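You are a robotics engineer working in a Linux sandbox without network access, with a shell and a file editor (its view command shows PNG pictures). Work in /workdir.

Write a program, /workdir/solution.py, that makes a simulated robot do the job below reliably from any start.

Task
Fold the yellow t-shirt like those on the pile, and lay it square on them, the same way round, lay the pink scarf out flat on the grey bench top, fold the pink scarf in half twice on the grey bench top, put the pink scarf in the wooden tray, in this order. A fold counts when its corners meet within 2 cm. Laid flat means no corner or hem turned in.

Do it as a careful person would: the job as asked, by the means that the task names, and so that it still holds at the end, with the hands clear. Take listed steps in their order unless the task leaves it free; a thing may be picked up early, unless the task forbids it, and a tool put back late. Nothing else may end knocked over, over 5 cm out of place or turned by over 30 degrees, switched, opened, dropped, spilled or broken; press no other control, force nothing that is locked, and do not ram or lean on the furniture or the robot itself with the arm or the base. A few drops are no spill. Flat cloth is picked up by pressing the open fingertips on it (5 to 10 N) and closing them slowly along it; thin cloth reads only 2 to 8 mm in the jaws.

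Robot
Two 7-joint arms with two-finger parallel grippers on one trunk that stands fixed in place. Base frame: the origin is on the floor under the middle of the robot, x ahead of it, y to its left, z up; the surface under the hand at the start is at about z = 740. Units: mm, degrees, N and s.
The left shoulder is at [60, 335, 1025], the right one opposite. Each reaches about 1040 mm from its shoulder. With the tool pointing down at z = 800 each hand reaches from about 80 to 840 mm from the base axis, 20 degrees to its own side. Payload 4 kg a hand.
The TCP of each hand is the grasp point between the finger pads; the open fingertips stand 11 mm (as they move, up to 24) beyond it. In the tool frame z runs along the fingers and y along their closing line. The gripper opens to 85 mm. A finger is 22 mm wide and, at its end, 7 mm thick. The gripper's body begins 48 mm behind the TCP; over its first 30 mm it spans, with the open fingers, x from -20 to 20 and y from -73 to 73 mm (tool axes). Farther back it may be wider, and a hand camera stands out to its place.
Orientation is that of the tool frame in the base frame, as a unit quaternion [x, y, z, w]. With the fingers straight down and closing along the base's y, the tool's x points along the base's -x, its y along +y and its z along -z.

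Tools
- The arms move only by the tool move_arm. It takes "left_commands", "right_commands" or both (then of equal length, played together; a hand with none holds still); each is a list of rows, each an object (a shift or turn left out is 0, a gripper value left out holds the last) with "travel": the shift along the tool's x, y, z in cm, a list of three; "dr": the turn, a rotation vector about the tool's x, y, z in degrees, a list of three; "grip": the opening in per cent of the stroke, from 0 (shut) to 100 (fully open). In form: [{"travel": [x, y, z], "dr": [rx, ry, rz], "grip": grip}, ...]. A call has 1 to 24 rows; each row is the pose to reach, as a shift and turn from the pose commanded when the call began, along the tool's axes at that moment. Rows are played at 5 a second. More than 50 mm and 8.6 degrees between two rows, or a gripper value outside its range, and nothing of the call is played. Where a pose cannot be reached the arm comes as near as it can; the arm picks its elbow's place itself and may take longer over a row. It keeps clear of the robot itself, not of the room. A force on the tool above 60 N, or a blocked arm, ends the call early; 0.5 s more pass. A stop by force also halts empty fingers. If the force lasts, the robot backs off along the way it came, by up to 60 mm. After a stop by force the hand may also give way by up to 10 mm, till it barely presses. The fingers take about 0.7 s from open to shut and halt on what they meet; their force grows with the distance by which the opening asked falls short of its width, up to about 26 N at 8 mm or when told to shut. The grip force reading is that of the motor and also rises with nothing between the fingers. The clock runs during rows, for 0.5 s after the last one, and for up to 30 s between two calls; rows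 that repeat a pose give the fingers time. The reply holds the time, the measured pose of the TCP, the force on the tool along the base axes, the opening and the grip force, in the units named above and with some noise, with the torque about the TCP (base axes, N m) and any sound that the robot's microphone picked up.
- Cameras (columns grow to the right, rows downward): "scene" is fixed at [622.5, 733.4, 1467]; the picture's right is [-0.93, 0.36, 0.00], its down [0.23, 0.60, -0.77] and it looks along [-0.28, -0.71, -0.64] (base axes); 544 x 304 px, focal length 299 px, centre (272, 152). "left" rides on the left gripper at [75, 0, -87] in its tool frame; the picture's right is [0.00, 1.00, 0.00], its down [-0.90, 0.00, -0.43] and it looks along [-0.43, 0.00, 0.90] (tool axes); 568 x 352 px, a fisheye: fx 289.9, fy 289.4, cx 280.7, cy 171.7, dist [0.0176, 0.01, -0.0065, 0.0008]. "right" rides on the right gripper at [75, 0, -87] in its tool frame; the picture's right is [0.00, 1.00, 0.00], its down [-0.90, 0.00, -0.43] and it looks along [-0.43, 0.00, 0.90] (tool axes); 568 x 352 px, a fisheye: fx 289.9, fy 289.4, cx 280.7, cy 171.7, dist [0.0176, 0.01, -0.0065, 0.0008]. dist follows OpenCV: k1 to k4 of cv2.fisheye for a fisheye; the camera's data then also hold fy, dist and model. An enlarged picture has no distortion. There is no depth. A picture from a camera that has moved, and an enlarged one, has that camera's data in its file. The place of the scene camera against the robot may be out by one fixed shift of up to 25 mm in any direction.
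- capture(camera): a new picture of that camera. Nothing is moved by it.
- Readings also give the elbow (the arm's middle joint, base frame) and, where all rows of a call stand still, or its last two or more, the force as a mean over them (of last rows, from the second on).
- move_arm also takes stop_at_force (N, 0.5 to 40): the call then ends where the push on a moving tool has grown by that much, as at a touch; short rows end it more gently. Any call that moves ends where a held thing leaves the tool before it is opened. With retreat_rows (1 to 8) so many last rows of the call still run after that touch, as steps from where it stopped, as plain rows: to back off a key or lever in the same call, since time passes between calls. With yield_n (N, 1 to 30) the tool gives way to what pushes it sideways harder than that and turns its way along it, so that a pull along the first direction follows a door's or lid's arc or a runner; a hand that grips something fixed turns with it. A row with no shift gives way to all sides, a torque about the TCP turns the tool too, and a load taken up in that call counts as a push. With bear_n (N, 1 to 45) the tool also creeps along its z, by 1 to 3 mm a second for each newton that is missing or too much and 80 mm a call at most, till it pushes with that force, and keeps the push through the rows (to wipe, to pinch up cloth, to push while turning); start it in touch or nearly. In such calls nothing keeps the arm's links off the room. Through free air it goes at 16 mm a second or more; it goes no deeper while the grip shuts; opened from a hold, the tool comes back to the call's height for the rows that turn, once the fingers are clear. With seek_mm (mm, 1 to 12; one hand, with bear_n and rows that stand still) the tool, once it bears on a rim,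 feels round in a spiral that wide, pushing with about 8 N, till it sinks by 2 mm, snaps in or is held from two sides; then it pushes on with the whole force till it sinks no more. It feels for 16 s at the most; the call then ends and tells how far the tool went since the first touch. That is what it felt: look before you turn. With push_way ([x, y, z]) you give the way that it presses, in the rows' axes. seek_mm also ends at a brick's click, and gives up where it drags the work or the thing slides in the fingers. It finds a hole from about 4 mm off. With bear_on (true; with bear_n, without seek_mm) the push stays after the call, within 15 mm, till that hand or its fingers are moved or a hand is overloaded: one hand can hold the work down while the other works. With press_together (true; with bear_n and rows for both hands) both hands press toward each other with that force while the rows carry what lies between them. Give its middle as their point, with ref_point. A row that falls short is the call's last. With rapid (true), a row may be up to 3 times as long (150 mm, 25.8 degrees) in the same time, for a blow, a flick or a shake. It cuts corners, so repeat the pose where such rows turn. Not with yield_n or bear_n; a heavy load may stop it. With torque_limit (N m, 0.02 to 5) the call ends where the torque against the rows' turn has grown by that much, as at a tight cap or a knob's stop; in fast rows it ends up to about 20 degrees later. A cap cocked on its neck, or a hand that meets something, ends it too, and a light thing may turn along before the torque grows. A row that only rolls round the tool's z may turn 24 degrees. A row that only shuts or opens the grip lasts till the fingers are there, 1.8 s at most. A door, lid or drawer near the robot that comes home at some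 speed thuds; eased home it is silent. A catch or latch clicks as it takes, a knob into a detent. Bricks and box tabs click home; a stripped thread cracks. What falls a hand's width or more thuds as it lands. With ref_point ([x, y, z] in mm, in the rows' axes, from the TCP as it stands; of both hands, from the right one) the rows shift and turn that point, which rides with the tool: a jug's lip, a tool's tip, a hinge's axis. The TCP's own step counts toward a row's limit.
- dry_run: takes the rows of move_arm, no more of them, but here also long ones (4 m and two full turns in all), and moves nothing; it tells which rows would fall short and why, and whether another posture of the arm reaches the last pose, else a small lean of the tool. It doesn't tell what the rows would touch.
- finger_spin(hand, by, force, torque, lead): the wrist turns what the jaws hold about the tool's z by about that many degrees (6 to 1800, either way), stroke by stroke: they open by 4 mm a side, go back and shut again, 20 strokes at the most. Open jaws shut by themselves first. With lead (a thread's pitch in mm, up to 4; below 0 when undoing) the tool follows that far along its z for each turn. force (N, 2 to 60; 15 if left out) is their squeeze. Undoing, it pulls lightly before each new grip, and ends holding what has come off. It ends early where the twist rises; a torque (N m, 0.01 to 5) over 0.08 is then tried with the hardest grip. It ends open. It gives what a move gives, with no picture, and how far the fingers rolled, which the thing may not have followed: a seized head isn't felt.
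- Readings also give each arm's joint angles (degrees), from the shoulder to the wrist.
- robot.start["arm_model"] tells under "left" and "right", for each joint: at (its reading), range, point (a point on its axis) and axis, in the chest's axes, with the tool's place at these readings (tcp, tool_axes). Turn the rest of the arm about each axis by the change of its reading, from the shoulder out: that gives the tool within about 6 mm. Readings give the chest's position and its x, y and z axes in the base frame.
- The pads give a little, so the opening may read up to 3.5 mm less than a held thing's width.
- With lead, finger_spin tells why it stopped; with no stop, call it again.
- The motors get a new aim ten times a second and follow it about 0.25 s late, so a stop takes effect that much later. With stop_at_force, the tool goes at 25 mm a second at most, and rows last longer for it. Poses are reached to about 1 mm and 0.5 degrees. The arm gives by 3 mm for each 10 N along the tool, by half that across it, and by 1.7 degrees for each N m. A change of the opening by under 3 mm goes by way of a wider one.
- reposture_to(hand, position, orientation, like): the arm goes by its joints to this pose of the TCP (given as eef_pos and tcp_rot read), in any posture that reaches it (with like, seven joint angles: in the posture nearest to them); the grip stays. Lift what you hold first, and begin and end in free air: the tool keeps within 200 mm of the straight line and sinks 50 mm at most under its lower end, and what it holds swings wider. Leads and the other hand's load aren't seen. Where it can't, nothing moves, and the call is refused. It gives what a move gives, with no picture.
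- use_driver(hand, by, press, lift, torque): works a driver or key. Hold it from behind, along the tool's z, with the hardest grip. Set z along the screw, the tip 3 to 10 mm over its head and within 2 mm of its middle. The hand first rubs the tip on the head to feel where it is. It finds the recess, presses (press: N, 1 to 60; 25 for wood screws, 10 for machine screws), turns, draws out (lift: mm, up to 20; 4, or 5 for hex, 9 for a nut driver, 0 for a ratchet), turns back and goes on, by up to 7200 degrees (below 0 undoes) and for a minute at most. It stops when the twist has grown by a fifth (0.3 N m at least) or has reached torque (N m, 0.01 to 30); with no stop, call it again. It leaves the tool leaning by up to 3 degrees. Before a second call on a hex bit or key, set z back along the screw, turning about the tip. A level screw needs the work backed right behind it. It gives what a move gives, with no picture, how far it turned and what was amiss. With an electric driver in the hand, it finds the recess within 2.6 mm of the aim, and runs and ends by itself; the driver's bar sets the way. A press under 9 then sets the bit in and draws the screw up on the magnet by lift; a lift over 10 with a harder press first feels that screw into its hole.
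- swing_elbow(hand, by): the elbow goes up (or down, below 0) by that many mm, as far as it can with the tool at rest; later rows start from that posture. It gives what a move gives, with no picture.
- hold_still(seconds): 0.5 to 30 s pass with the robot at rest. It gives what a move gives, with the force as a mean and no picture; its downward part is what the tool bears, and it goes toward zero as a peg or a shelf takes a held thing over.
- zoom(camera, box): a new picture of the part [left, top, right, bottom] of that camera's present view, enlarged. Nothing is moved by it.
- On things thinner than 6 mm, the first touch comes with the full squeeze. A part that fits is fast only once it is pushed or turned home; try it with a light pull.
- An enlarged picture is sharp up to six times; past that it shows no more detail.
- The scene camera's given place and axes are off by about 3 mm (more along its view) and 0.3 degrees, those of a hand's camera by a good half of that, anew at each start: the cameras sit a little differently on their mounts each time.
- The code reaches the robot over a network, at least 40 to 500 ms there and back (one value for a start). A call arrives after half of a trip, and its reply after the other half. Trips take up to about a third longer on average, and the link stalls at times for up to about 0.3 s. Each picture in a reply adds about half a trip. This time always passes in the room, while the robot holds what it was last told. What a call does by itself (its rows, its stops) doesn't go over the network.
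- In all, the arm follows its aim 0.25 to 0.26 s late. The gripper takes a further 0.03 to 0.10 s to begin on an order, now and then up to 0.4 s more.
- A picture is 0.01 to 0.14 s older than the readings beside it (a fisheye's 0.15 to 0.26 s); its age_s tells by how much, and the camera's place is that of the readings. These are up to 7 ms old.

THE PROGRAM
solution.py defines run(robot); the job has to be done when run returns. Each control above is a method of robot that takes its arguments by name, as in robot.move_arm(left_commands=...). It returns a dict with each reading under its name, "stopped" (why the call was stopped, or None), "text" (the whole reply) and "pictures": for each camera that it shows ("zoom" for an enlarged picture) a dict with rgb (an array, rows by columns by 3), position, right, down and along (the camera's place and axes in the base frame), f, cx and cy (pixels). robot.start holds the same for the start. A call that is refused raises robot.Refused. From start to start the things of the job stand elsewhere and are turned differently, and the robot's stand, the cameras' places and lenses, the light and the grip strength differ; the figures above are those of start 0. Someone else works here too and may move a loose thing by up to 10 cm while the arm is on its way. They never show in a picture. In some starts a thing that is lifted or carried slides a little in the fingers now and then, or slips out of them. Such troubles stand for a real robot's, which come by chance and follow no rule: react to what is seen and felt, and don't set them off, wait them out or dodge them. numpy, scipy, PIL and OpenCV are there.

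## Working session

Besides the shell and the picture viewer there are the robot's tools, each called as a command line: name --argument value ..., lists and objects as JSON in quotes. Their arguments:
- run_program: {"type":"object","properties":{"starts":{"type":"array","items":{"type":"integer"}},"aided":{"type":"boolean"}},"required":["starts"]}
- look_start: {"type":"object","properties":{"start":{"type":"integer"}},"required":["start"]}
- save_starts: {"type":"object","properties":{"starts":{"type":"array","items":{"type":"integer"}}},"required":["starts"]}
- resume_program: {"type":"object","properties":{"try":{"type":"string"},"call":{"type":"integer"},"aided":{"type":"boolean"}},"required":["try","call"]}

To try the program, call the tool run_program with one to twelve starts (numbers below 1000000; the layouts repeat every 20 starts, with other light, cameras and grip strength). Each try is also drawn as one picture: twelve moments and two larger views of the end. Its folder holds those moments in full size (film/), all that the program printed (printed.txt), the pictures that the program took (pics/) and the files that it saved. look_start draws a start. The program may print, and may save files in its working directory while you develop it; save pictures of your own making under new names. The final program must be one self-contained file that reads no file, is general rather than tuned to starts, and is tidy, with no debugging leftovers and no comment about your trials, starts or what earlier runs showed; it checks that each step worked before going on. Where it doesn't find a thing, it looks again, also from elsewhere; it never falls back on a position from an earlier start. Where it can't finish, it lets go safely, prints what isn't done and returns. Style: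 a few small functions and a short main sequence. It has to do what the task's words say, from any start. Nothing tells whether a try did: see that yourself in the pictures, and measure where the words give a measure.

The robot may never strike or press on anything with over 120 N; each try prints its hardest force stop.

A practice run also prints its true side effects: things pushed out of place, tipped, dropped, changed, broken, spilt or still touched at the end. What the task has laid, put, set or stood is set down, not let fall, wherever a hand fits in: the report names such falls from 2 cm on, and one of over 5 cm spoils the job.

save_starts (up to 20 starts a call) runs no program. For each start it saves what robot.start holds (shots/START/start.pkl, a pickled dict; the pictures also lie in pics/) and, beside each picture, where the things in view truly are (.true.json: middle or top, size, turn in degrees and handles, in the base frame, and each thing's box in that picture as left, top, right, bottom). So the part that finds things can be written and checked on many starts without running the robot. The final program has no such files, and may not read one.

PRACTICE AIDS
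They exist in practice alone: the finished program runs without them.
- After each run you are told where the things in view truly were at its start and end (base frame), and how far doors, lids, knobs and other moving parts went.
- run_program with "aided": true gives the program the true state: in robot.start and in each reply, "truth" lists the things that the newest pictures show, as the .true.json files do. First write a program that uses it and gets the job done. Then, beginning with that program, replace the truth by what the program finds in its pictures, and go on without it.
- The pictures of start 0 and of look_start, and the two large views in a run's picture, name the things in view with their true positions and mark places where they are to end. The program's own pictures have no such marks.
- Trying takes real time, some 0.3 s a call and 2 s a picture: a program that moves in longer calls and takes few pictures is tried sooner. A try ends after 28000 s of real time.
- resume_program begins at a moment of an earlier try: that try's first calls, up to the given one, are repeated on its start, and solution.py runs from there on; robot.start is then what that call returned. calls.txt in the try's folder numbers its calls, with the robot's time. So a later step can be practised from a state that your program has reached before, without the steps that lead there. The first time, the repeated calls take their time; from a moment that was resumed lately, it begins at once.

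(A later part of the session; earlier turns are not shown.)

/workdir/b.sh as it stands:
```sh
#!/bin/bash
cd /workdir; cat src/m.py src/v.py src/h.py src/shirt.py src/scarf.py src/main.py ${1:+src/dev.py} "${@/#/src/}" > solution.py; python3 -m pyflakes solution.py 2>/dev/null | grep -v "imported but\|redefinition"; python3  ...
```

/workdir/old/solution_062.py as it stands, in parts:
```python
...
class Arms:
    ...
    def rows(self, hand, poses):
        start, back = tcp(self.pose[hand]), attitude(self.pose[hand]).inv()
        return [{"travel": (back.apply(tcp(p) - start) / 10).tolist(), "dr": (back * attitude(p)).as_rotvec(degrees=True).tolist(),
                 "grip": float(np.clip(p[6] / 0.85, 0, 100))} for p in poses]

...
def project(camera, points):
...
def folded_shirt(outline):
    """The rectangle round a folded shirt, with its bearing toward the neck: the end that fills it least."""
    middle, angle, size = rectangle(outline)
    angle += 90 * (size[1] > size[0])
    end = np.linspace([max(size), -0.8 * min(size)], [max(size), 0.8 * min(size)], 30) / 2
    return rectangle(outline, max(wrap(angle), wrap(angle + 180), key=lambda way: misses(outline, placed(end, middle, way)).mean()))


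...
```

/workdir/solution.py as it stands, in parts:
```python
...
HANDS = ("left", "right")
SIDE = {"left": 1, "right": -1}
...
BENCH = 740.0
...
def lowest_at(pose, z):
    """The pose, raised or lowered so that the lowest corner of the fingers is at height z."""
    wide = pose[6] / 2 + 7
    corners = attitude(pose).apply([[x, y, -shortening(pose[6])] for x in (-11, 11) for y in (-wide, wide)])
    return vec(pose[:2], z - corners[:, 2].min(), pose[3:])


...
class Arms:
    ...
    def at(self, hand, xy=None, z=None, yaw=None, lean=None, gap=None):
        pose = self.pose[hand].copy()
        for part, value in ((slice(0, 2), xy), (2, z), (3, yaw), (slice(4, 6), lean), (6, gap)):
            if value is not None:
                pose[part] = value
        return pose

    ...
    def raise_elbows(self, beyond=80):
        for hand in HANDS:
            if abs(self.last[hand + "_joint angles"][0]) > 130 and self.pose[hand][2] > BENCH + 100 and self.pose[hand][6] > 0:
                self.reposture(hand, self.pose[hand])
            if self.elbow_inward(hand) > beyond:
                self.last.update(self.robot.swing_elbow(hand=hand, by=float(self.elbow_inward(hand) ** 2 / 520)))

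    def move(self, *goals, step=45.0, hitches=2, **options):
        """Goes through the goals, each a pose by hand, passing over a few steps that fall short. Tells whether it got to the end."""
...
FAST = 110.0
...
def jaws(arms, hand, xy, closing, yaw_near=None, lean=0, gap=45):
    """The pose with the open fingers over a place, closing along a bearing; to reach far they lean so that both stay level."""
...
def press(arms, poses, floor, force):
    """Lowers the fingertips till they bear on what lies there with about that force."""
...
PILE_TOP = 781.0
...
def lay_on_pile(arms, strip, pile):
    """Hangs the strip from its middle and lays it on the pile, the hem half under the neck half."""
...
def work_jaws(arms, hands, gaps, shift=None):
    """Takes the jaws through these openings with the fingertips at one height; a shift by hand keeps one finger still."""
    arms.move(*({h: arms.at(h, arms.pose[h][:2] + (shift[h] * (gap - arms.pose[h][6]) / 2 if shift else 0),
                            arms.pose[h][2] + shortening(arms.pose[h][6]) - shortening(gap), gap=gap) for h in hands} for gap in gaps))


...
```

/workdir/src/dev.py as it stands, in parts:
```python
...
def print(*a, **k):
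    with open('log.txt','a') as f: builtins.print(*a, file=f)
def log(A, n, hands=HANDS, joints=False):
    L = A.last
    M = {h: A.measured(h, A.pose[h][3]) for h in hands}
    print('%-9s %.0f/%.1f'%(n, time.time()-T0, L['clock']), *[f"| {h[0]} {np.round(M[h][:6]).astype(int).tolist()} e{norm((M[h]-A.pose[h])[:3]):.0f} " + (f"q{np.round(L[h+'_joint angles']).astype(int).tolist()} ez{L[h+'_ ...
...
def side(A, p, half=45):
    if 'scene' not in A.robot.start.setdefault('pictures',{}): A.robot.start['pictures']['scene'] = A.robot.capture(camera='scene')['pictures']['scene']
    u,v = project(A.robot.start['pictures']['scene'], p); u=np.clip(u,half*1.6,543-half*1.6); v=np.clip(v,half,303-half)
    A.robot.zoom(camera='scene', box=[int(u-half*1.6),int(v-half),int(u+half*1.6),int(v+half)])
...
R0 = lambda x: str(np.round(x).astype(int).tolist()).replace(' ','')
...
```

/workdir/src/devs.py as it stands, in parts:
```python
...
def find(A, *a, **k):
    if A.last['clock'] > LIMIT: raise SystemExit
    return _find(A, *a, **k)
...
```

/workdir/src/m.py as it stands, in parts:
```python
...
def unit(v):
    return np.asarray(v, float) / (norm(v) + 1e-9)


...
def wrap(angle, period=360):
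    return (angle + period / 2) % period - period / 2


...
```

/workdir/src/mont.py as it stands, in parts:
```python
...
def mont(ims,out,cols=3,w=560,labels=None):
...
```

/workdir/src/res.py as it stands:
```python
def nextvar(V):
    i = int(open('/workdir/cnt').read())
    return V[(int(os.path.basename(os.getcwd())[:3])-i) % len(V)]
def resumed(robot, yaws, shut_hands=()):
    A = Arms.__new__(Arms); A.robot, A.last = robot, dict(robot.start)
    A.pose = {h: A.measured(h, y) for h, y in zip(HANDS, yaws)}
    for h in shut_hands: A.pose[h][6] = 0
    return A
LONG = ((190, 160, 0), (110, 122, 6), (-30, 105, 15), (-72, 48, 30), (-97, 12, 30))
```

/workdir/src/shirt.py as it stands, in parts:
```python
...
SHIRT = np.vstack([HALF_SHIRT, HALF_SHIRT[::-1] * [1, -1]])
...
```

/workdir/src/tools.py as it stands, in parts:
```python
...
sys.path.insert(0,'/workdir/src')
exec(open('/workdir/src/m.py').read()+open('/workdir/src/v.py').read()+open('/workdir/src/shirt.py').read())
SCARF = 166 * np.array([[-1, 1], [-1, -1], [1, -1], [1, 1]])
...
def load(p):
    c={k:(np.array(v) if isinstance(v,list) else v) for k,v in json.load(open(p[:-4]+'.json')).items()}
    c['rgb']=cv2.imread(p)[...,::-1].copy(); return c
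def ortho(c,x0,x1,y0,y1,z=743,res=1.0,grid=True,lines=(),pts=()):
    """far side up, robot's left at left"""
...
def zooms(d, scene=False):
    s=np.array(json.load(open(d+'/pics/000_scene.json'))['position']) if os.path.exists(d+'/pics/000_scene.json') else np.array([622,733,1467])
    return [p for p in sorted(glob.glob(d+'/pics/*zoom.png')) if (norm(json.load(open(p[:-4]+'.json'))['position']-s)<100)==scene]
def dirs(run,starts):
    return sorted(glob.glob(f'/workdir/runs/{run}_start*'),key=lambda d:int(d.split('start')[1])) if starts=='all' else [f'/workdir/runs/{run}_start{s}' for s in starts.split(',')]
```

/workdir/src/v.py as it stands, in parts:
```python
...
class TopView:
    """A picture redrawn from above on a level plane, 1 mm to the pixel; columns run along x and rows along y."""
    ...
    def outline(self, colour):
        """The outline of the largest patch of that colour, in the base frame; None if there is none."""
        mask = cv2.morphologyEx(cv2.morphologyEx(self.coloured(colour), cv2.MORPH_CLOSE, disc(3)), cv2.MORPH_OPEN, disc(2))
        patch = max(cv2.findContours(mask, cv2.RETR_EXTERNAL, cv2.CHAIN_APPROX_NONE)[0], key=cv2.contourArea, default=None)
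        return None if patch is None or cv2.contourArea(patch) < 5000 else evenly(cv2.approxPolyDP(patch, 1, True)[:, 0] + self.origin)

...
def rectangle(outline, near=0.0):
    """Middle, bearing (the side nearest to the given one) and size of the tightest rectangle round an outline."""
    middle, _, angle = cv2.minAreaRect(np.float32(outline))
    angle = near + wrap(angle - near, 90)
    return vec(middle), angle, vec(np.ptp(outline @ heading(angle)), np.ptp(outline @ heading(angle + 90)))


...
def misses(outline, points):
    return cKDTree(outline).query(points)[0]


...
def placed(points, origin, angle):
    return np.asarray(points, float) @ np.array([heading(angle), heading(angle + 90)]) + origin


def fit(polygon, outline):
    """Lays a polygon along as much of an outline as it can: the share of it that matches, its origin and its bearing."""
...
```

View /workdir/v/pile.png

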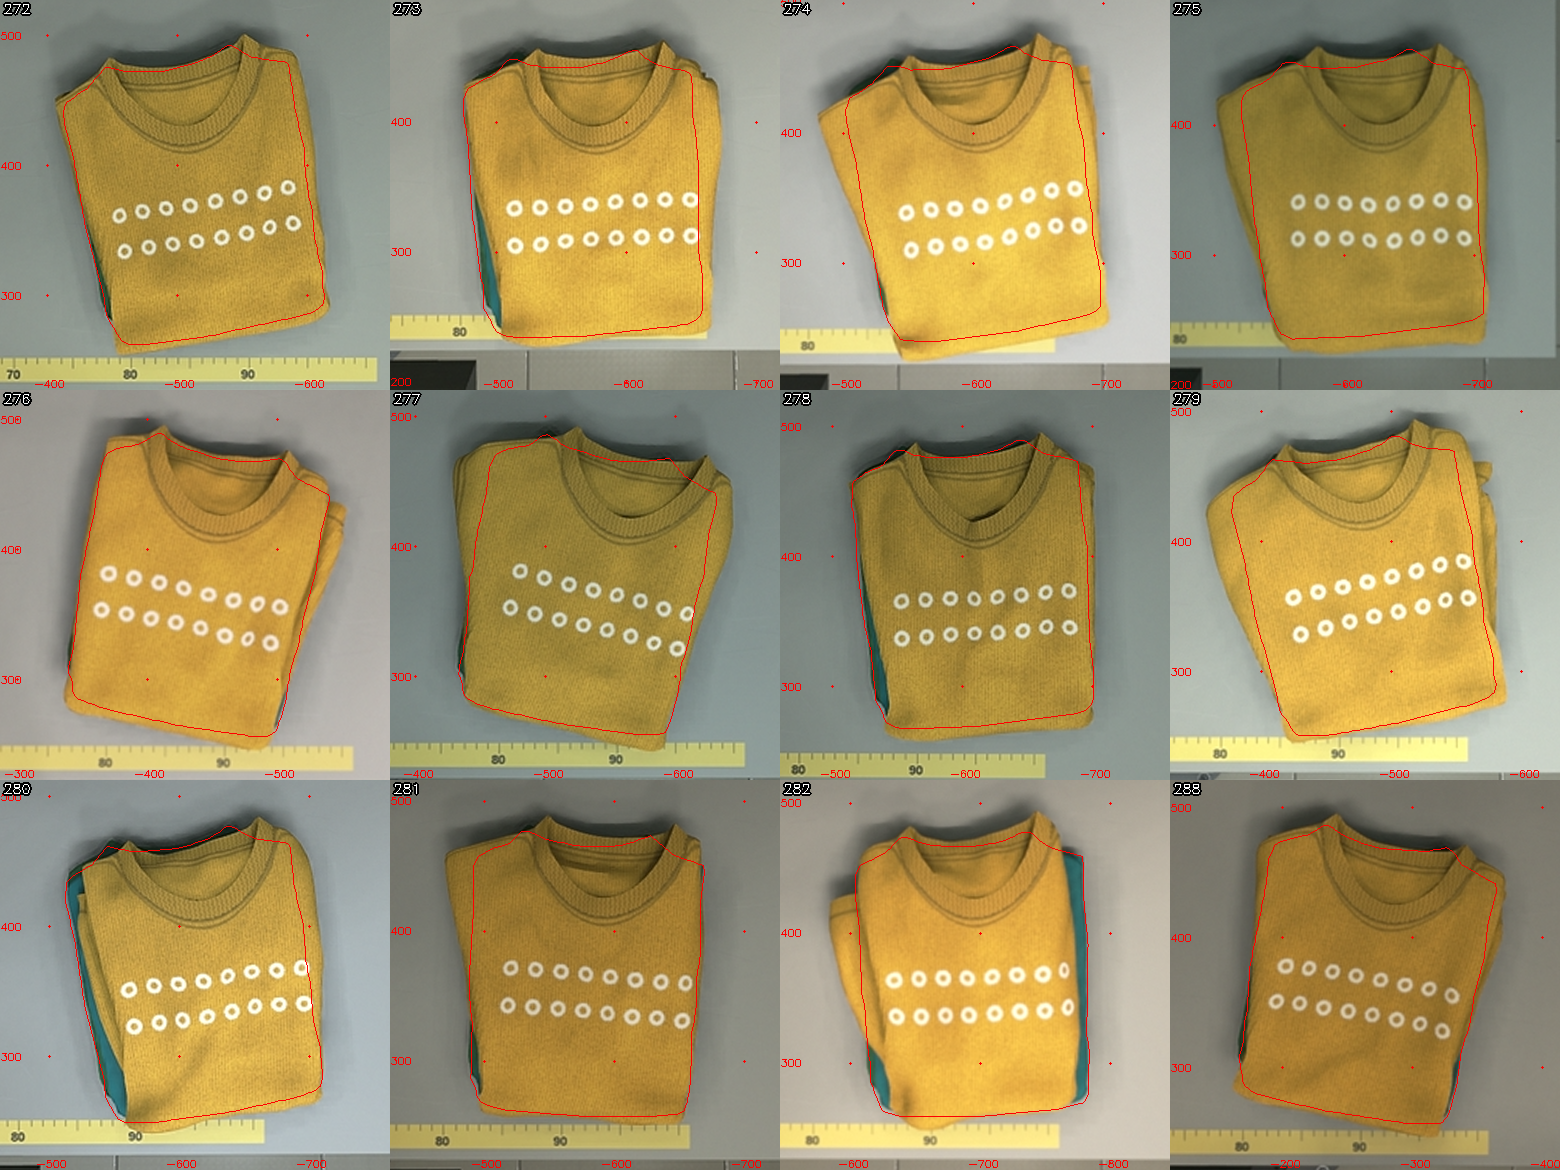

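```bash
cd /workdir && cat > src/st4.py <<'E'
"""st4.py RUN starts: flat, fold1, squared, tray"""
exec(open('/workdir/src/tools.py').read())
run,starts=sys.argv[1:3]; ims=[];L=[]; W=195
for d in dirs(run,starts):
    S=[]
    for p in zooms(d):
        c=load(p); o=TopView(c,c['position'][1]).outline('pink')
        if o is None or abs(o.mean(0)[1]-c['position'][1])>110: continue
        m=(o.max(0)+o.min(0))/2; h=np.ptp(o,axis=0).max()/2+15; s=np.int32(np.sort(rectangle(o)[2]))
        S.append((cv2.resize(ortho(c,m[0]-h,m[0]+h,m[1]-h,m[1]+h,z=744,res=2*h/W,grid=False),(W,W)),d.split('start')[1]+' '+str(s),s))
    flat=max(i for i,x in enumerate(S) if x[2][0]>300); sq=max(i for i,x in enumerate(S) if x[2][1]>300)
    print(d[-3:], 'flat looks', sum(x[2][0]>300 for x in S), 'half looks', sq-flat, [x[2].tolist() for x in S[flat:]])
    for i in (flat,flat+1,min(sq+2,len(S)-1),-1): ims.append(S[i][0]); L.append(S[i][1])
mont(ims,'/workdir/v/m.png',8,W,L)
E
python3 src/st4.py 062 272,273,274,275,276,277,278,279,280,281,282,288
```

```text
272 flat looks 1 half looks 1 [[336, 336], [170, 339], [174, 177], [174, 174], [174, 174], [174, 178], [176, 182]]
273 flat looks 2 half looks 1 [[331, 333], [170, 338], [170, 170], [168, 169], [168, 169], [169, 170], [173, 174]]
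274 flat looks 1 half looks 1 [[331, 336], [170, 339], [171, 173], [170, 173], [170, 173], [169, 172], [174, 175]]
275 flat looks 2 half looks 1 [[331, 337], [169, 340], [170, 171], [170, 170], [171, 171], [170, 171], [174, 176]]
276 flat looks 2 half looks 1 [[334, 338], [171, 339], [172, 174], [172, 172], [172, 173], [173, 174], [175, 179]]
277 flat looks 1 half looks 1 [[331, 336], [169, 339], [171, 174], [171, 173], [171, 172], [171, 171], [174, 176]]
278 flat looks 3 half looks 1 [[336, 337], [170, 339], [168, 171], [168, 170], [168, 170], [170, 170], [174, 175]]
279 flat looks 2 half looks 1 [[333, 337], [171, 339], [171, 173], [171, 171], [171, 171], [170, 171], [174, 176]]
280 flat looks 2 half looks 1 [[334, 336], [170, 339], [169, 171], [169, 170], [169, 170], [169, 170], [172, 174]]
281 flat looks 2 half looks 1 [[335, 338], [170, 340], [170, 173], [170, 171], [170, 171], [171, 171], [174, 178]]
282 flat looks 2 half looks 1 [[338, 339], [170, 340], [170, 172], [171, 171], [171, 171], [170, 172], [175, 176]]
288 flat looks 1 half looks 1 [[331, 335], [169, 340], [173, 174], [170, 173], [170, 173], [172, 172], [174, 176]]
```

View /workdir/v/m.png

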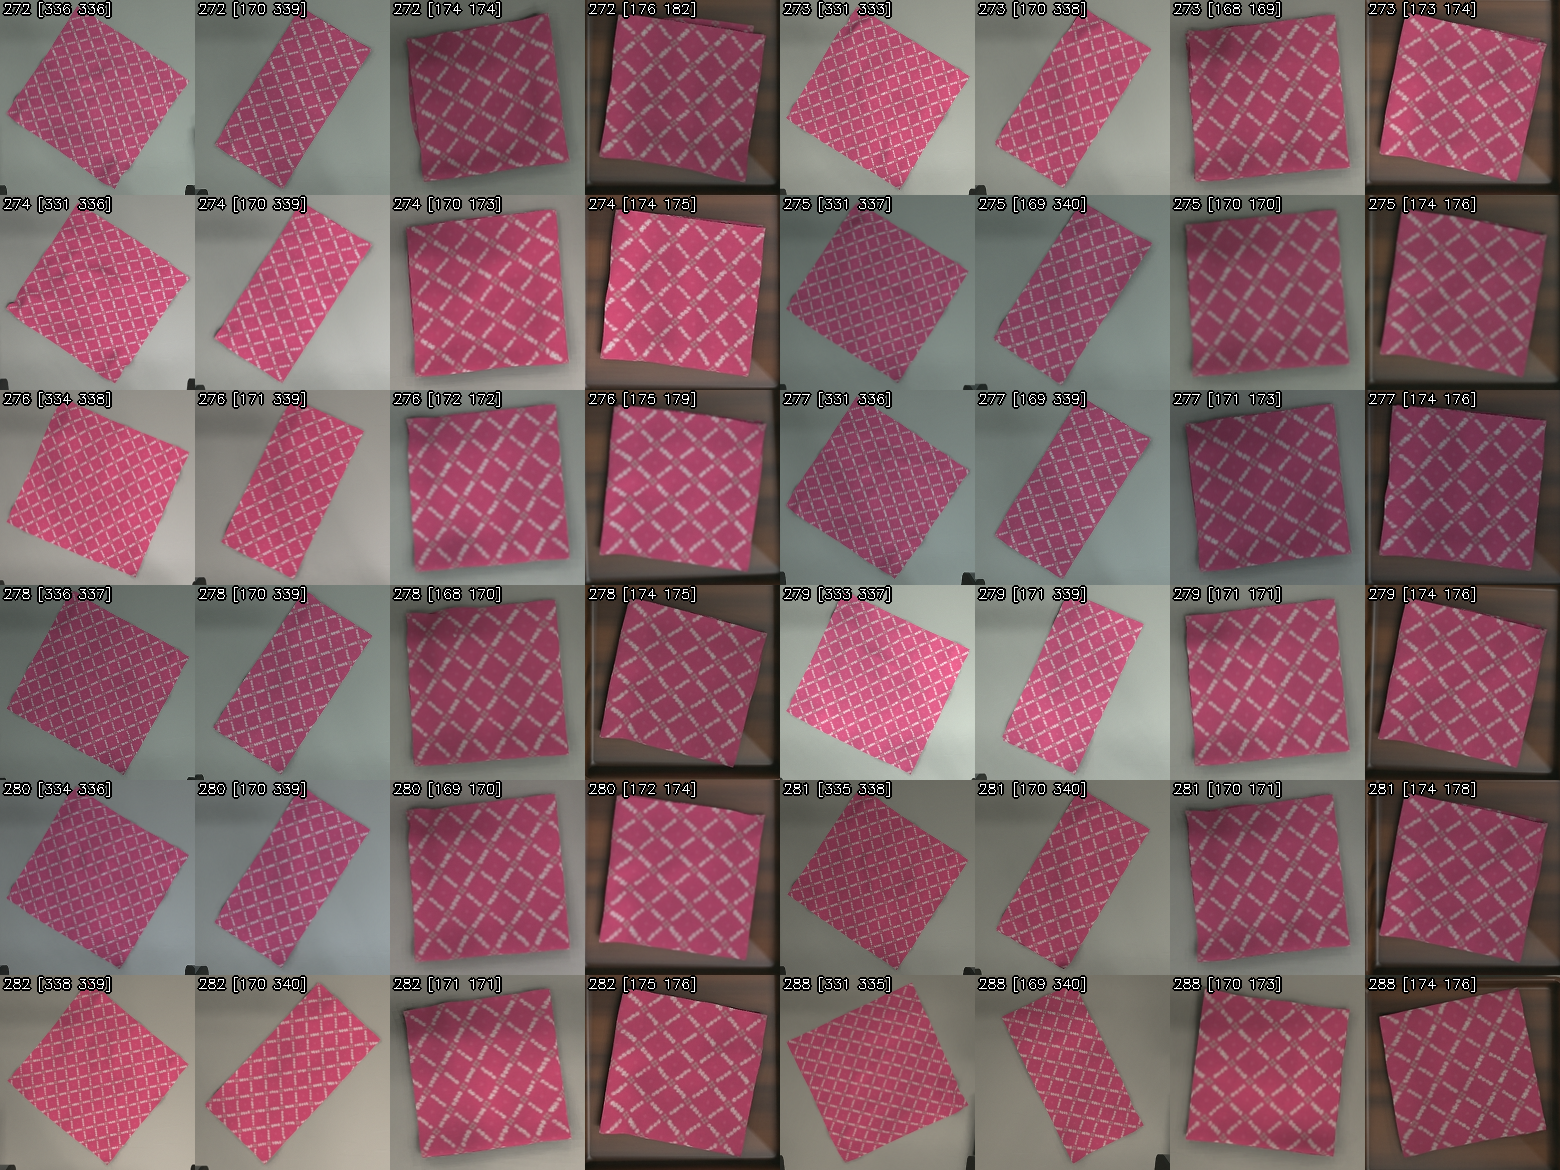

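```bash
cd /workdir && cat src/flatc.py; cat > src/fc.py <<'E'
"""fc.py RUN starts: the four corners of the accepted flat state"""
exec(open('/workdir/src/tools.py').read())
run,starts=sys.argv[1:3]; ims=[];L=[]; W=195
SC=166*np.array([[-1,1],[-1,-1],[1,-1],[1,1]])
for d in dirs(run,starts):
    for p in zooms(d):
        c=load(p); o=TopView(c,c['position'][1]).outline('pink')
        if o is None or abs(o.mean(0)[1]-c['position'][1])>110: continue
        if min(rectangle(o)[2])>300: C,O=c,o
    s,m,a=fit(SC,O); Q=placed(SC,m,-30+wrap(a+30,90))
    for q,e in zip(Q,misses(O,Q)):
        x=q+12*unit(m-q); h=40
        ims.append(cv2.resize(ortho(C,x[0]-h,x[0]+h,x[1]-h,x[1]+h,z=743,res=2*h/W,grid=False),(W,W))); L.append(d[-3:]+' %.2f %d'%(s,round(e)))
mont(ims,'/workdir/v/m.png',8,W,L)
E
python3 src/fc.py 062 272,273,274,275,276,277,278,279,280,281,282,288
```

```text
exec(open('/workdir/src/tools.py').read())
import re,ast
R=[]
for run in sys.argv[1:]:
  for d in dirs(run,'all'):
    P=zooms(d); n=-1; q=None
    for line in open(d+'/log.txt'):
        if line.startswith('   pic') and 'scene' not in line: n+=1
        if 'truth pink' in line: q=np.array(ast.literal_eval(re.search(r'\[\[.*\]\]',line).group()),float)
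        if line.startswith('flat') and 9<=max(ast.literal_eval(line.split()[2]))<=17:
            c=load(P[n]); o=TopView(c,c['position'][1]).outline('pink'); s,m,a=fit(SCARF,o); Q=placed(SCARF,m,a); ms=misses(o,Q); i=np.argmax(ms); p=Q[i]+0.1*(m-Q[i]); h=40
            t=q[np.argmin(norm(q[:,:2]-p,axis=1))]
            R.append((ms[i],cv2.resize(ortho(c,p[0]-h,p[0]+h,p[1]-h,p[1]+h,res=2*h/156,grid=False,pts=[t]),(156,156)),f"{d[-3:]}:{ms[i]:.0f} z{t[2]-740:.0f}"))
R.sort(key=lambda r:r[0]); mont([r[1] for r in R],'/workdir/v/m.png',10,156,[r[2] for r in R])
```

View /workdir/v/m.png

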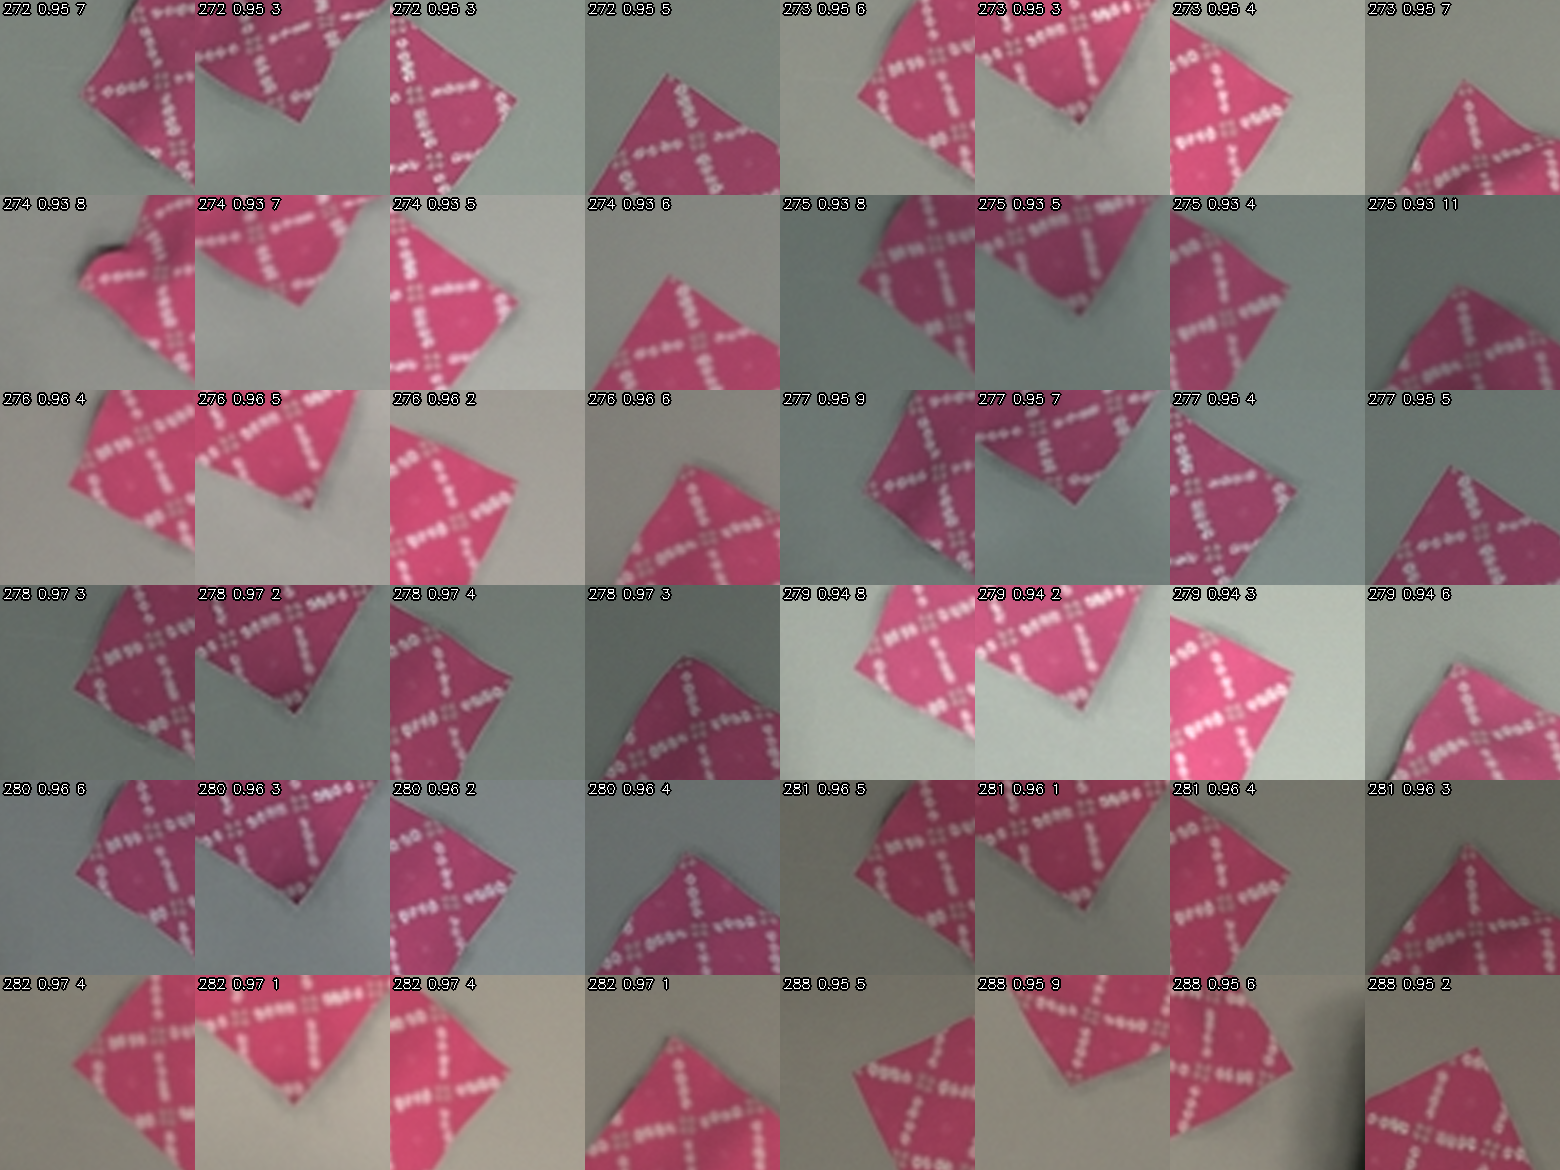

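```bash
cd /workdir
cat src/tools.py src/pile.py; cat > src/s3.py <<'E'
"""s3.py RUN starts: flat shirt, strip, packet - neck up"""
exec(open('/workdir/src/tools.py').read())
exec(open('/workdir/src/h.py').read()); exec(open('/workdir/src/shirt.py').read())
run,starts=sys.argv[1:3]; rows=[]
def patch(c,o,a,z,x0,x1,w,k=0.8):
    xs,ys=np.mgrid[x1:x0:-1/k, w:-w:-1/k]; P=placed(np.dstack([xs,ys]),o,a)
    im=cv2.remap(np.asarray(c['rgb']),project(c,np.dstack([P,np.full(xs.shape,z)])).astype(np.float32),None,cv2.INTER_LINEAR)
    for y in (-88,88): im[::6,int((w-y)*k)]=(255,0,0)
    return im
for d in dirs(run,starts):
    Z=[load(p) for p in zooms(d)]; i=None
    for j,c in enumerate(Z):
        o=TopView(c,c['position'][1]).outline('yellow')
        if o is not None and abs(o.mean(0)[1]-c['position'][1])<130 and c['position'][1]>-250 and 400<max(rectangle(o)[2])<480 and 150<min(rectangle(o)[2])<225 and j>4: i,O=j,o
    if i is None: print(d,'none'); continue
    f=TopView(Z[i-2],Z[i-2]['position'][1]).outline('yellow'); s,org,ang=fit(SHIRT,f)
    m,a,sz=folded_shirt(O); p=TopView(Z[i+1],Z[i+1]['position'][1],795).outline('yellow'); pm,pa,ps=rectangle(p,0)
    q=placed(O-m,0,-a); W=[int(np.ptp(q[abs(q[:,0]-x)<12,1])) for x in (-190,-100,0,100,170)]
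    q=placed(p-pm,0,-pa); V=[int(np.ptp(q[abs(q[:,0]-x)<12,1])) for x in (-80,0,65)]
    print(d[-3:],'fit %.2f'%s,'strip',sz.astype(int),W,'packet',ps.astype(int),V)
    A=patch(Z[i-2],org,ang,743,-20,460,200); B=patch(Z[i],m,a,750,-240,240,120); C=patch(Z[i+1],pm,pa,795,-345,135,125)
    im=np.ascontiguousarray(np.hstack([A,B,C])); cv2.putText(im,d[-3:],(3,14),0,.5,(255,255,255),1); rows.append(im)
while len(rows)%2: rows.append(rows[0]*0)
from PIL import Image
Image.fromarray(np.vstack([np.hstack(rows[i:i+2]) for i in range(0,len(rows),2)])).save('/workdir/v/m.png')
E
python3 src/s3.py 062 272,273,275,276,281,288;  python3 src/s3.py 051 all; python3 src/s3.py 062 274,277,279,278,280,282
```

```text
import sys,json,glob,os,pickle,time
sys.path.insert(0,'/workdir/src')
exec(open('/workdir/src/m.py').read()+open('/workdir/src/v.py').read()+open('/workdir/src/shirt.py').read())
SCARF = 166 * np.array([[-1, 1], [-1, -1], [1, -1], [1, 1]])
from mont import mont
def load(p):
    c={k:(np.array(v) if isinstance(v,list) else v) for k,v in json.load(open(p[:-4]+'.json')).items()}
    c['rgb']=cv2.imread(p)[...,::-1].copy(); return c
def ortho(c,x0,x1,y0,y1,z=743,res=1.0,grid=True,lines=(),pts=()):
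    """far side up, robot's left at left"""
    X,Y=np.mgrid[x1:x0:-res,y1:y0:-res]; uv=project(c,np.stack([X,Y,X*0+z],-1)).astype(np.float32)
    im=cv2.remap(c['rgb'],uv[...,0],uv[...,1],cv2.INTER_CUBIC)[...,::-1].copy()
    px=lambda p:np.int32(np.round(np.stack([(y1-np.asarray(p)[...,1])/res,(x1-np.asarray(p)[...,0])/res],-1)))
    if grid:
        for x in range(int(np.ceil(x0/100))*100,int(x1),100):
            cv2.putText(im,str(x),(0,int((x1-x)/res)+4),0,.35,(0,0,255))
            for y in range(int(np.ceil(y0/100))*100,int(y1),100):
                cv2.circle(im,tuple(px((x,y)).tolist()),1,(0,0,255),-1); cv2.putText(im,str(y),(int((y1-y)/res)-12,im.shape[0]-3),0,.35,(0,0,255))
    C=[(255,0,0),(0,255,0),(0,0,255),(255,0,255),(255,255,0)]
    for i,l in enumerate(lines):
        if l is not None: cv2.polylines(im,[px(l)],True,C[i%5],1)
    for i,p in enumerate(pts): cv2.circle(im,tuple(px(np.asarray(p)[:2]).tolist()),4,C[i%5],1)
    return im
def zooms(d, scene=False):
    s=np.array(json.load(open(d+'/pics/000_scene.json'))['position']) if os.path.exists(d+'/pics/000_scene.json') else np.array([622,733,1467])
    return [p for p in sorted(glob.glob(d+'/pics/*zoom.png')) if (norm(json.load(open(p[:-4]+'.json'))['position']-s)<100)==scene]
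def dirs(run,starts):
    return sorted(glob.glob(f'/workdir/runs/{run}_start*'),key=lambda d:int(d.split('start')[1])) if starts=='all' else [f'/workdir/runs/{run}_start{s}' for s in starts.split(',')]
"""pile.py RUN: the shirt on the pile with the pile's outline before"""
exec(open('/workdir/src/tools.py').read())
run=sys.argv[1]; ims=[];L=[]; W=390
for d in sorted(glob.glob(f'/workdir/runs/{run}_start*')):
    P=zooms(d); pile=None
    for p in P[2:]:
        c=load(p)
        if abs(c['position'][2]-1290)>40: continue
        v=TopView(c,c['position'][1],781.0); t=v.outline('teal')
        if pile is None:
            if t is not None and abs(t.mean(0)[1]-c['position'][1])<40: pile=folded_shirt(t); T=t
            continue
        o=TopView(c,c['position'][1],795.0).outline('yellow'); m,a,s=rectangle(o,pile[1]); h=150; M=pile[0]
        im=cv2.resize(ortho(c,M[0]-h,M[0]+h,M[1]-h,M[1]+h,z=795,res=2*h/W),(W,W))
        cv2.polylines(im,[np.int32(np.stack([M[1]+h-T[:,1],M[0]+h-T[:,0]],1)*W/2/h)],True,(0,0,255),1)
        print(d[-3:], 'off',np.round(placed(m-M,0,-pile[1])), 'turn %.0f'%(a-pile[1]), np.round(s), np.round(pile[2]))
        ims.append(im); L.append(d.split('start')[1]); break
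mont(ims,'/workdir/v/pile.png',4,W,L)
272 fit 0.79 strip [447 168] [167, 166, 162, 158, 153] packet [224 187] [164, 180, 187]
273 fit 0.73 strip [443 167] [161, 159, 159, 159, 151] packet [224 193] [161, 185, 193]
275 fit 0.74 strip [441 171] [170, 164, 160, 163, 151] packet [232 201] [166, 191, 201]
276 fit 0.76 strip [444 166] [165, 165, 161, 162, 163] packet [227 192] [163, 183, 192]
281 fit 0.77 strip [444 171] [158, 157, 157, 167, 155] packet [236 193] [160, 180, 193]
288 fit 0.70 strip [440 164] [162, 159, 157, 152, 152] packet [225 195] [160, 177, 194]
220 fit 0.68 strip [441 170] [164, 168, 165, 165, 161] packet [231 206] [173, 194, 206]
221 fit 0.74 strip [447 169] [161, 164, 164, 164, 162] packet [231 212] [169, 195, 211]
223 fit 0.67 strip [444 168] [161, 158, 156, 166, 154] packet [222 198] [161, 179, 198]
224 fit 0.74 strip [442 167] [164, 165, 163, 159, 152] packet [228 195] [169, 181, 195]
225 fit 0.66 strip [449 171] [165, 158, 158, 162, 149] packet [223 189] [158, 181, 188]
226 fit 0.74 strip [444 170] [165, 168, 169, 162, 157] packet [224 193] [169, 183, 193]
228 fit 0.71 strip [443 164] [161, 160, 159, 161, 162] packet [229 195] [159, 184, 193]
229 fit 0.76 strip [449 169] [165, 167, 167, 162, 159] packet [227 209] [172, 187, 208]
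230 fit 0.76 strip [446 170] [164, 159, 159, 160, 147] packet [229 198] [161, 181, 198]
231 fit 0.69 strip [443 166] [161, 159, 156, 164, 151] packet [232 187] [165, 180, 186]
235 fit 0.69 strip [442 168] [165, 168, 163, 163, 157] packet [233 202] [169, 191, 201]
239 fit 0.71 strip [443 172] [171, 167, 161, 160, 163] packet [227 198] [163, 191, 196]
274 fit 0.74 strip [447 170] [167, 162, 160, 165, 157] packet [229 207] [166, 188, 207]
277 fit 0.71 strip [446 169] [158, 160, 155, 167, 148] packet [228 215] [164, 193, 215]
279 fit 0.72 strip [441 173] [170, 169, 169, 166, 165] packet [226 219] [173, 207, 219]
278 fit 0.72 strip [447 170] [160, 159, 156, 165, 147] packet [224 184] [157, 173, 183]
280 fit 0.63 strip [442 166] [155, 150, 151, 163, 150] packet [222 181] [152, 176, 180]
282 fit 0.71 strip [443 168] [150, 147, 142, 168, 146] packet [230 183] [145, 177, 181]
```

View /workdir/v/m.png

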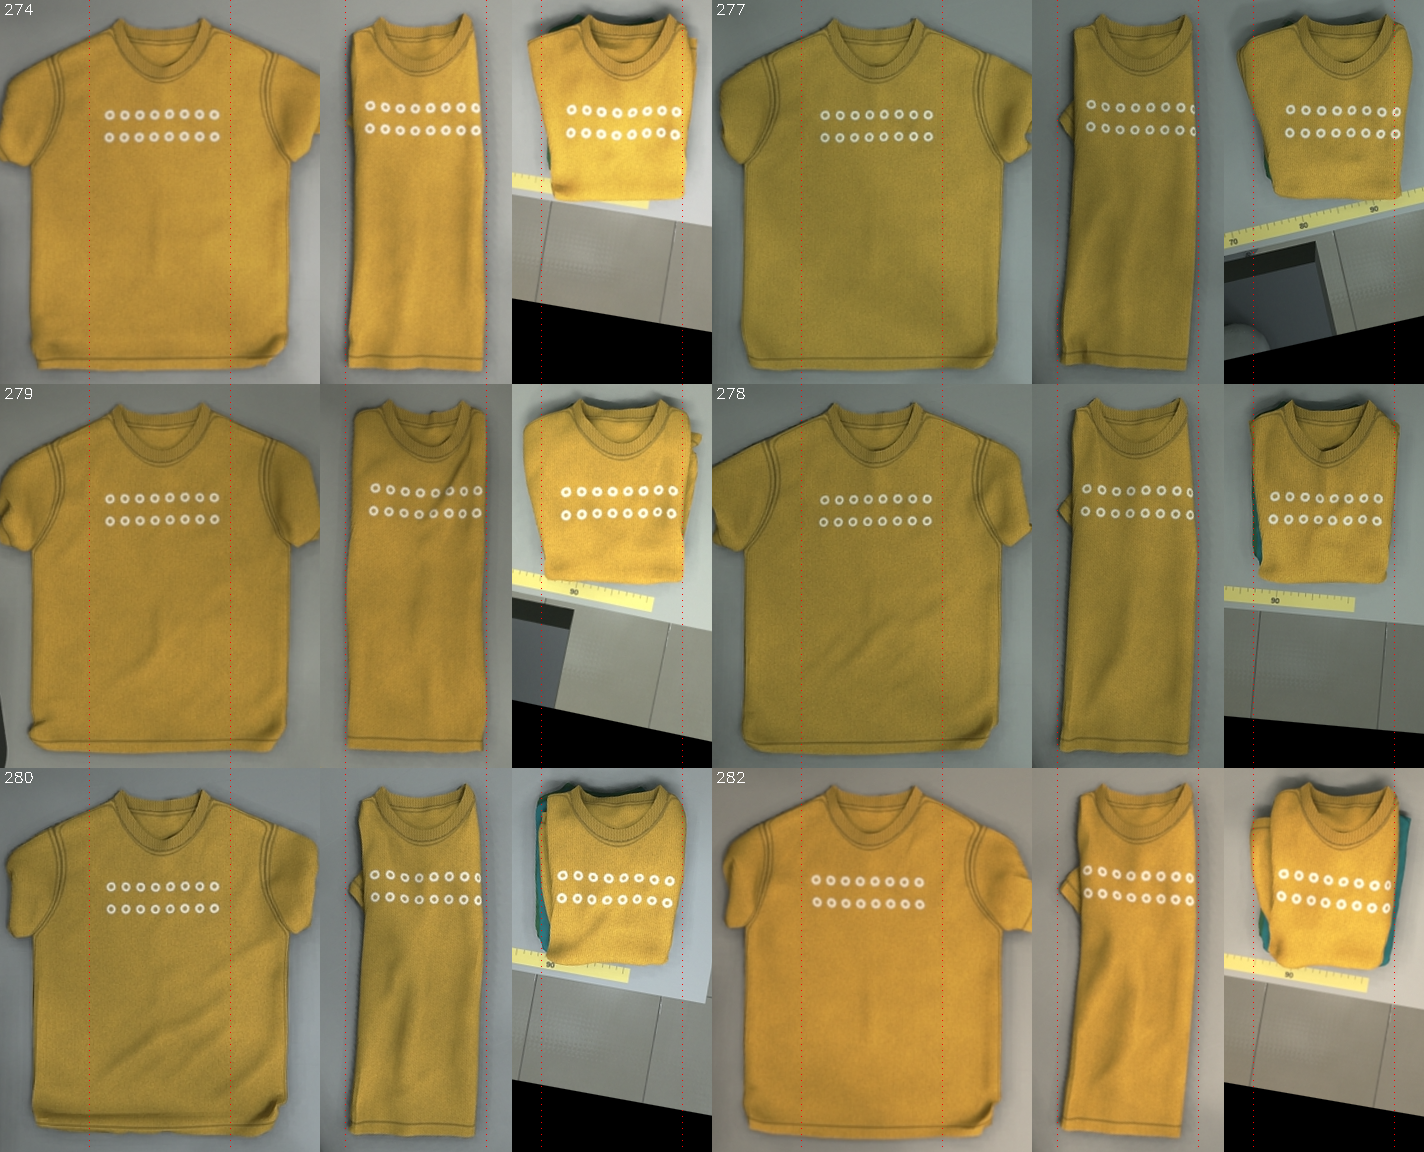

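```bash
cd /workdir && grep -n zoom runs/062_start277/calls.txt | cut -c1-100 | head -12; sed -n 55,62p runs/062_start277/calls.txt | cut -c1-140; python3 - <<'E'
exec(open('/workdir/src/tools.py').read())
for p in zooms('/workdir/runs/062_start277')[:11]: print(p[-12:], np.round(load(p)['position']))
E
```

```text
4:4 22.3 s zoom
6:6 25.7 s zoom
16:16 50.2 s zoom
27:27 76.8 s zoom
40:40 104.1 s zoom
51:51 131.0 s zoom
63:63 158.3 s zoom
65:65 161.9 s zoom
77:77 189.6 s zoom
79:79 193.0 s zoom
86:86 206.8 s zoom
100:100 233.1 s zoom
55 138.4 s move_arm
56 140.5 s move_arm
57 141.7 s move_arm
58 144.8 s move_arm
59 151.0 s move_arm
60 152.6 s move_arm
61 154.3 s move_arm
62 158.2 s move_arm
006_zoom.png [ 442.  276. 1348.]
009_zoom.png [ 625. -604. 1264.]
022_zoom.png [ 554.   10. 1246.]
037_zoom.png [ 518.  -96. 1404.]
054_zoom.png [ 512.  -93. 1405.]
069_zoom.png [ 515.  -94. 1413.]
084_zoom.png [ 441. -537. 1309.]
087_zoom.png [ 487.  -91. 1365.]
101_zoom.png [ 443. -534. 1310.]
103_zoom.png [ 598.  272. 1327.]
112_zoom.png [ 553.  113. 1268.]
```

```bash
cd /workdir && cat > src/e41.py <<'E'
def loadp(p):
    c={k:(np.array(v) if isinstance(v,list) else v) for k,v in json.load(open(p[:-4]+'.json')).items()}
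    c['rgb']=cv2.imread(p)[...,::-1].copy(); return c
def iron(A, strip, spots, force):
    middle, neck, size = folded_shirt(strip); along, across = placed(strip - middle, 0, -neck).T
    for x in spots:
        e = across[abs(along - x) < 25]
        P = {h: jaws(A, h, placed([x, np.median(e[SIDE[h]*e > 0]) - 9*SIDE[h]], middle, neck), neck, neck + 90*SIDE[h], gap=0) for h in HANDS}
        A.move({h: lowest_at(p, BENCH+70) for h, p in P.items()}, step=FAST); A.raise_elbows()
        press(A, P, BENCH+2, force); log(A, 'press')
        work_jaws(A, HANDS, np.linspace(0, 85, 9)[1:]); log(A, 'ironed')
        A.move({h: A.at(h, z=BENCH + 70) for h in HANDS})
def widths(o, xs):
    m,a,s = rectangle(o); q = placed(o-m,0,-a); return R0(s), [int(np.ptp(q[abs(q[:,0]-x)<12,1])) for x in xs]
_c2 = carry
def carry(A, *g, **k):
    _c2(A, *g, **k)
    if A.pose['left'][2] > 1000: side(A, A.pose['left'][:3]-[0,60,110], 28)
def _run(robot):
    A = resumed(robot, (0,0)); D = '/workdir/runs/062_start277/pics/'
    V = nextvar([(150,), (150,60,-60,-160), ()]); print('>>', V)
    c = loadp(D+'084_zoom.png'); pile = folded_shirt(TopView(c,-537,PILE_TOP).outline('teal'))
    c = loadp(D+'087_zoom.png'); strip = TopView(c,-91).outline('yellow')
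    iron(A, strip, V, 9)
    if V: strip = find(A,'yellow',strip.mean(0),500)[0]
    print('>> strip', *widths(strip, (-190,-100,0,100,170)))
    lay_on_pile(A, strip, pile)
    print('>> packet', *widths(find(A, "yellow", pile[0], 440, z=PILE_TOP + 14)[0], (-80,0,65)))
E
echo 63 > cnt; ./b.sh devs.py res.py e41.py
```

```text
(no output)
```

resume_program --try "062_start277" --call 65 --aided true

```text
start 277: the program ran to its end; ended at 206 s after 21 calls; force stops 0; side effects: none; picture: runs/063_start277/film.png
truly, at the start (base frame, mm): yellow t-shirt middle [622.0, -576.0, 774.0], its own corners (two of the hem, then the upper outer ends) [[559.0, -574.0, 742.0], [615.0, -574.0, 741.0], [656.0, -672.0, 741.0], [568.0, -494.0, 741.0]], the middle of its top edge [706.0, -592.0, 745.0], 20% lying open; pink scarf middle [643.0, 284.0, 757.0], its own corners [[676.0, 250.0, 741.0], [706.0, 364.0, 741.0], [545.0, 371.0, 741.0], [535.0, 169.0, 741.0]], 37% lying open; grey bench top top [598.0, -160.0, 740.0], turned 90.0 degrees; wooden tray top [363.0, 240.0, 746.0], turned -90.0 degrees; wooden tray middle [363.0, 240.0, 754.0], turned -90.0 degrees; folded teal t-shirt middle [369.0, -533.0, 771.0], turned -101.0 degrees; folded green t-shirt middle [379.0, -535.0, 750.0], turned -103.0 degrees
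truly, at the end (base frame, mm): yellow t-shirt middle [363.0, -537.0, 796.0], its own corners (two of the hem, then the upper outer ends) [[459.0, -512.0, 796.0], [439.0, -581.0, 786.0], [441.0, -510.0, 797.0], [421.0, -578.0, 796.0]], the middle of its top edge [477.0, -562.0, 783.0], 26% lying open; pink scarf middle [643.0, 284.0, 757.0], its own corners [[676.0, 250.0, 741.0], [706.0, 364.0, 741.0], [545.0, 371.0, 741.0], [535.0, 169.0, 741.0]], 37% lying open; grey bench top top [598.0, -160.0, 740.0], turned 90.0 degrees; wooden tray top [363.0, 240.0, 746.0], turned -90.0 degrees; wooden tray middle [363.0, 240.0, 754.0], turned -90.0 degrees; folded teal t-shirt middle [369.0, -533.0, 771.0], turned -101.0 degrees
```

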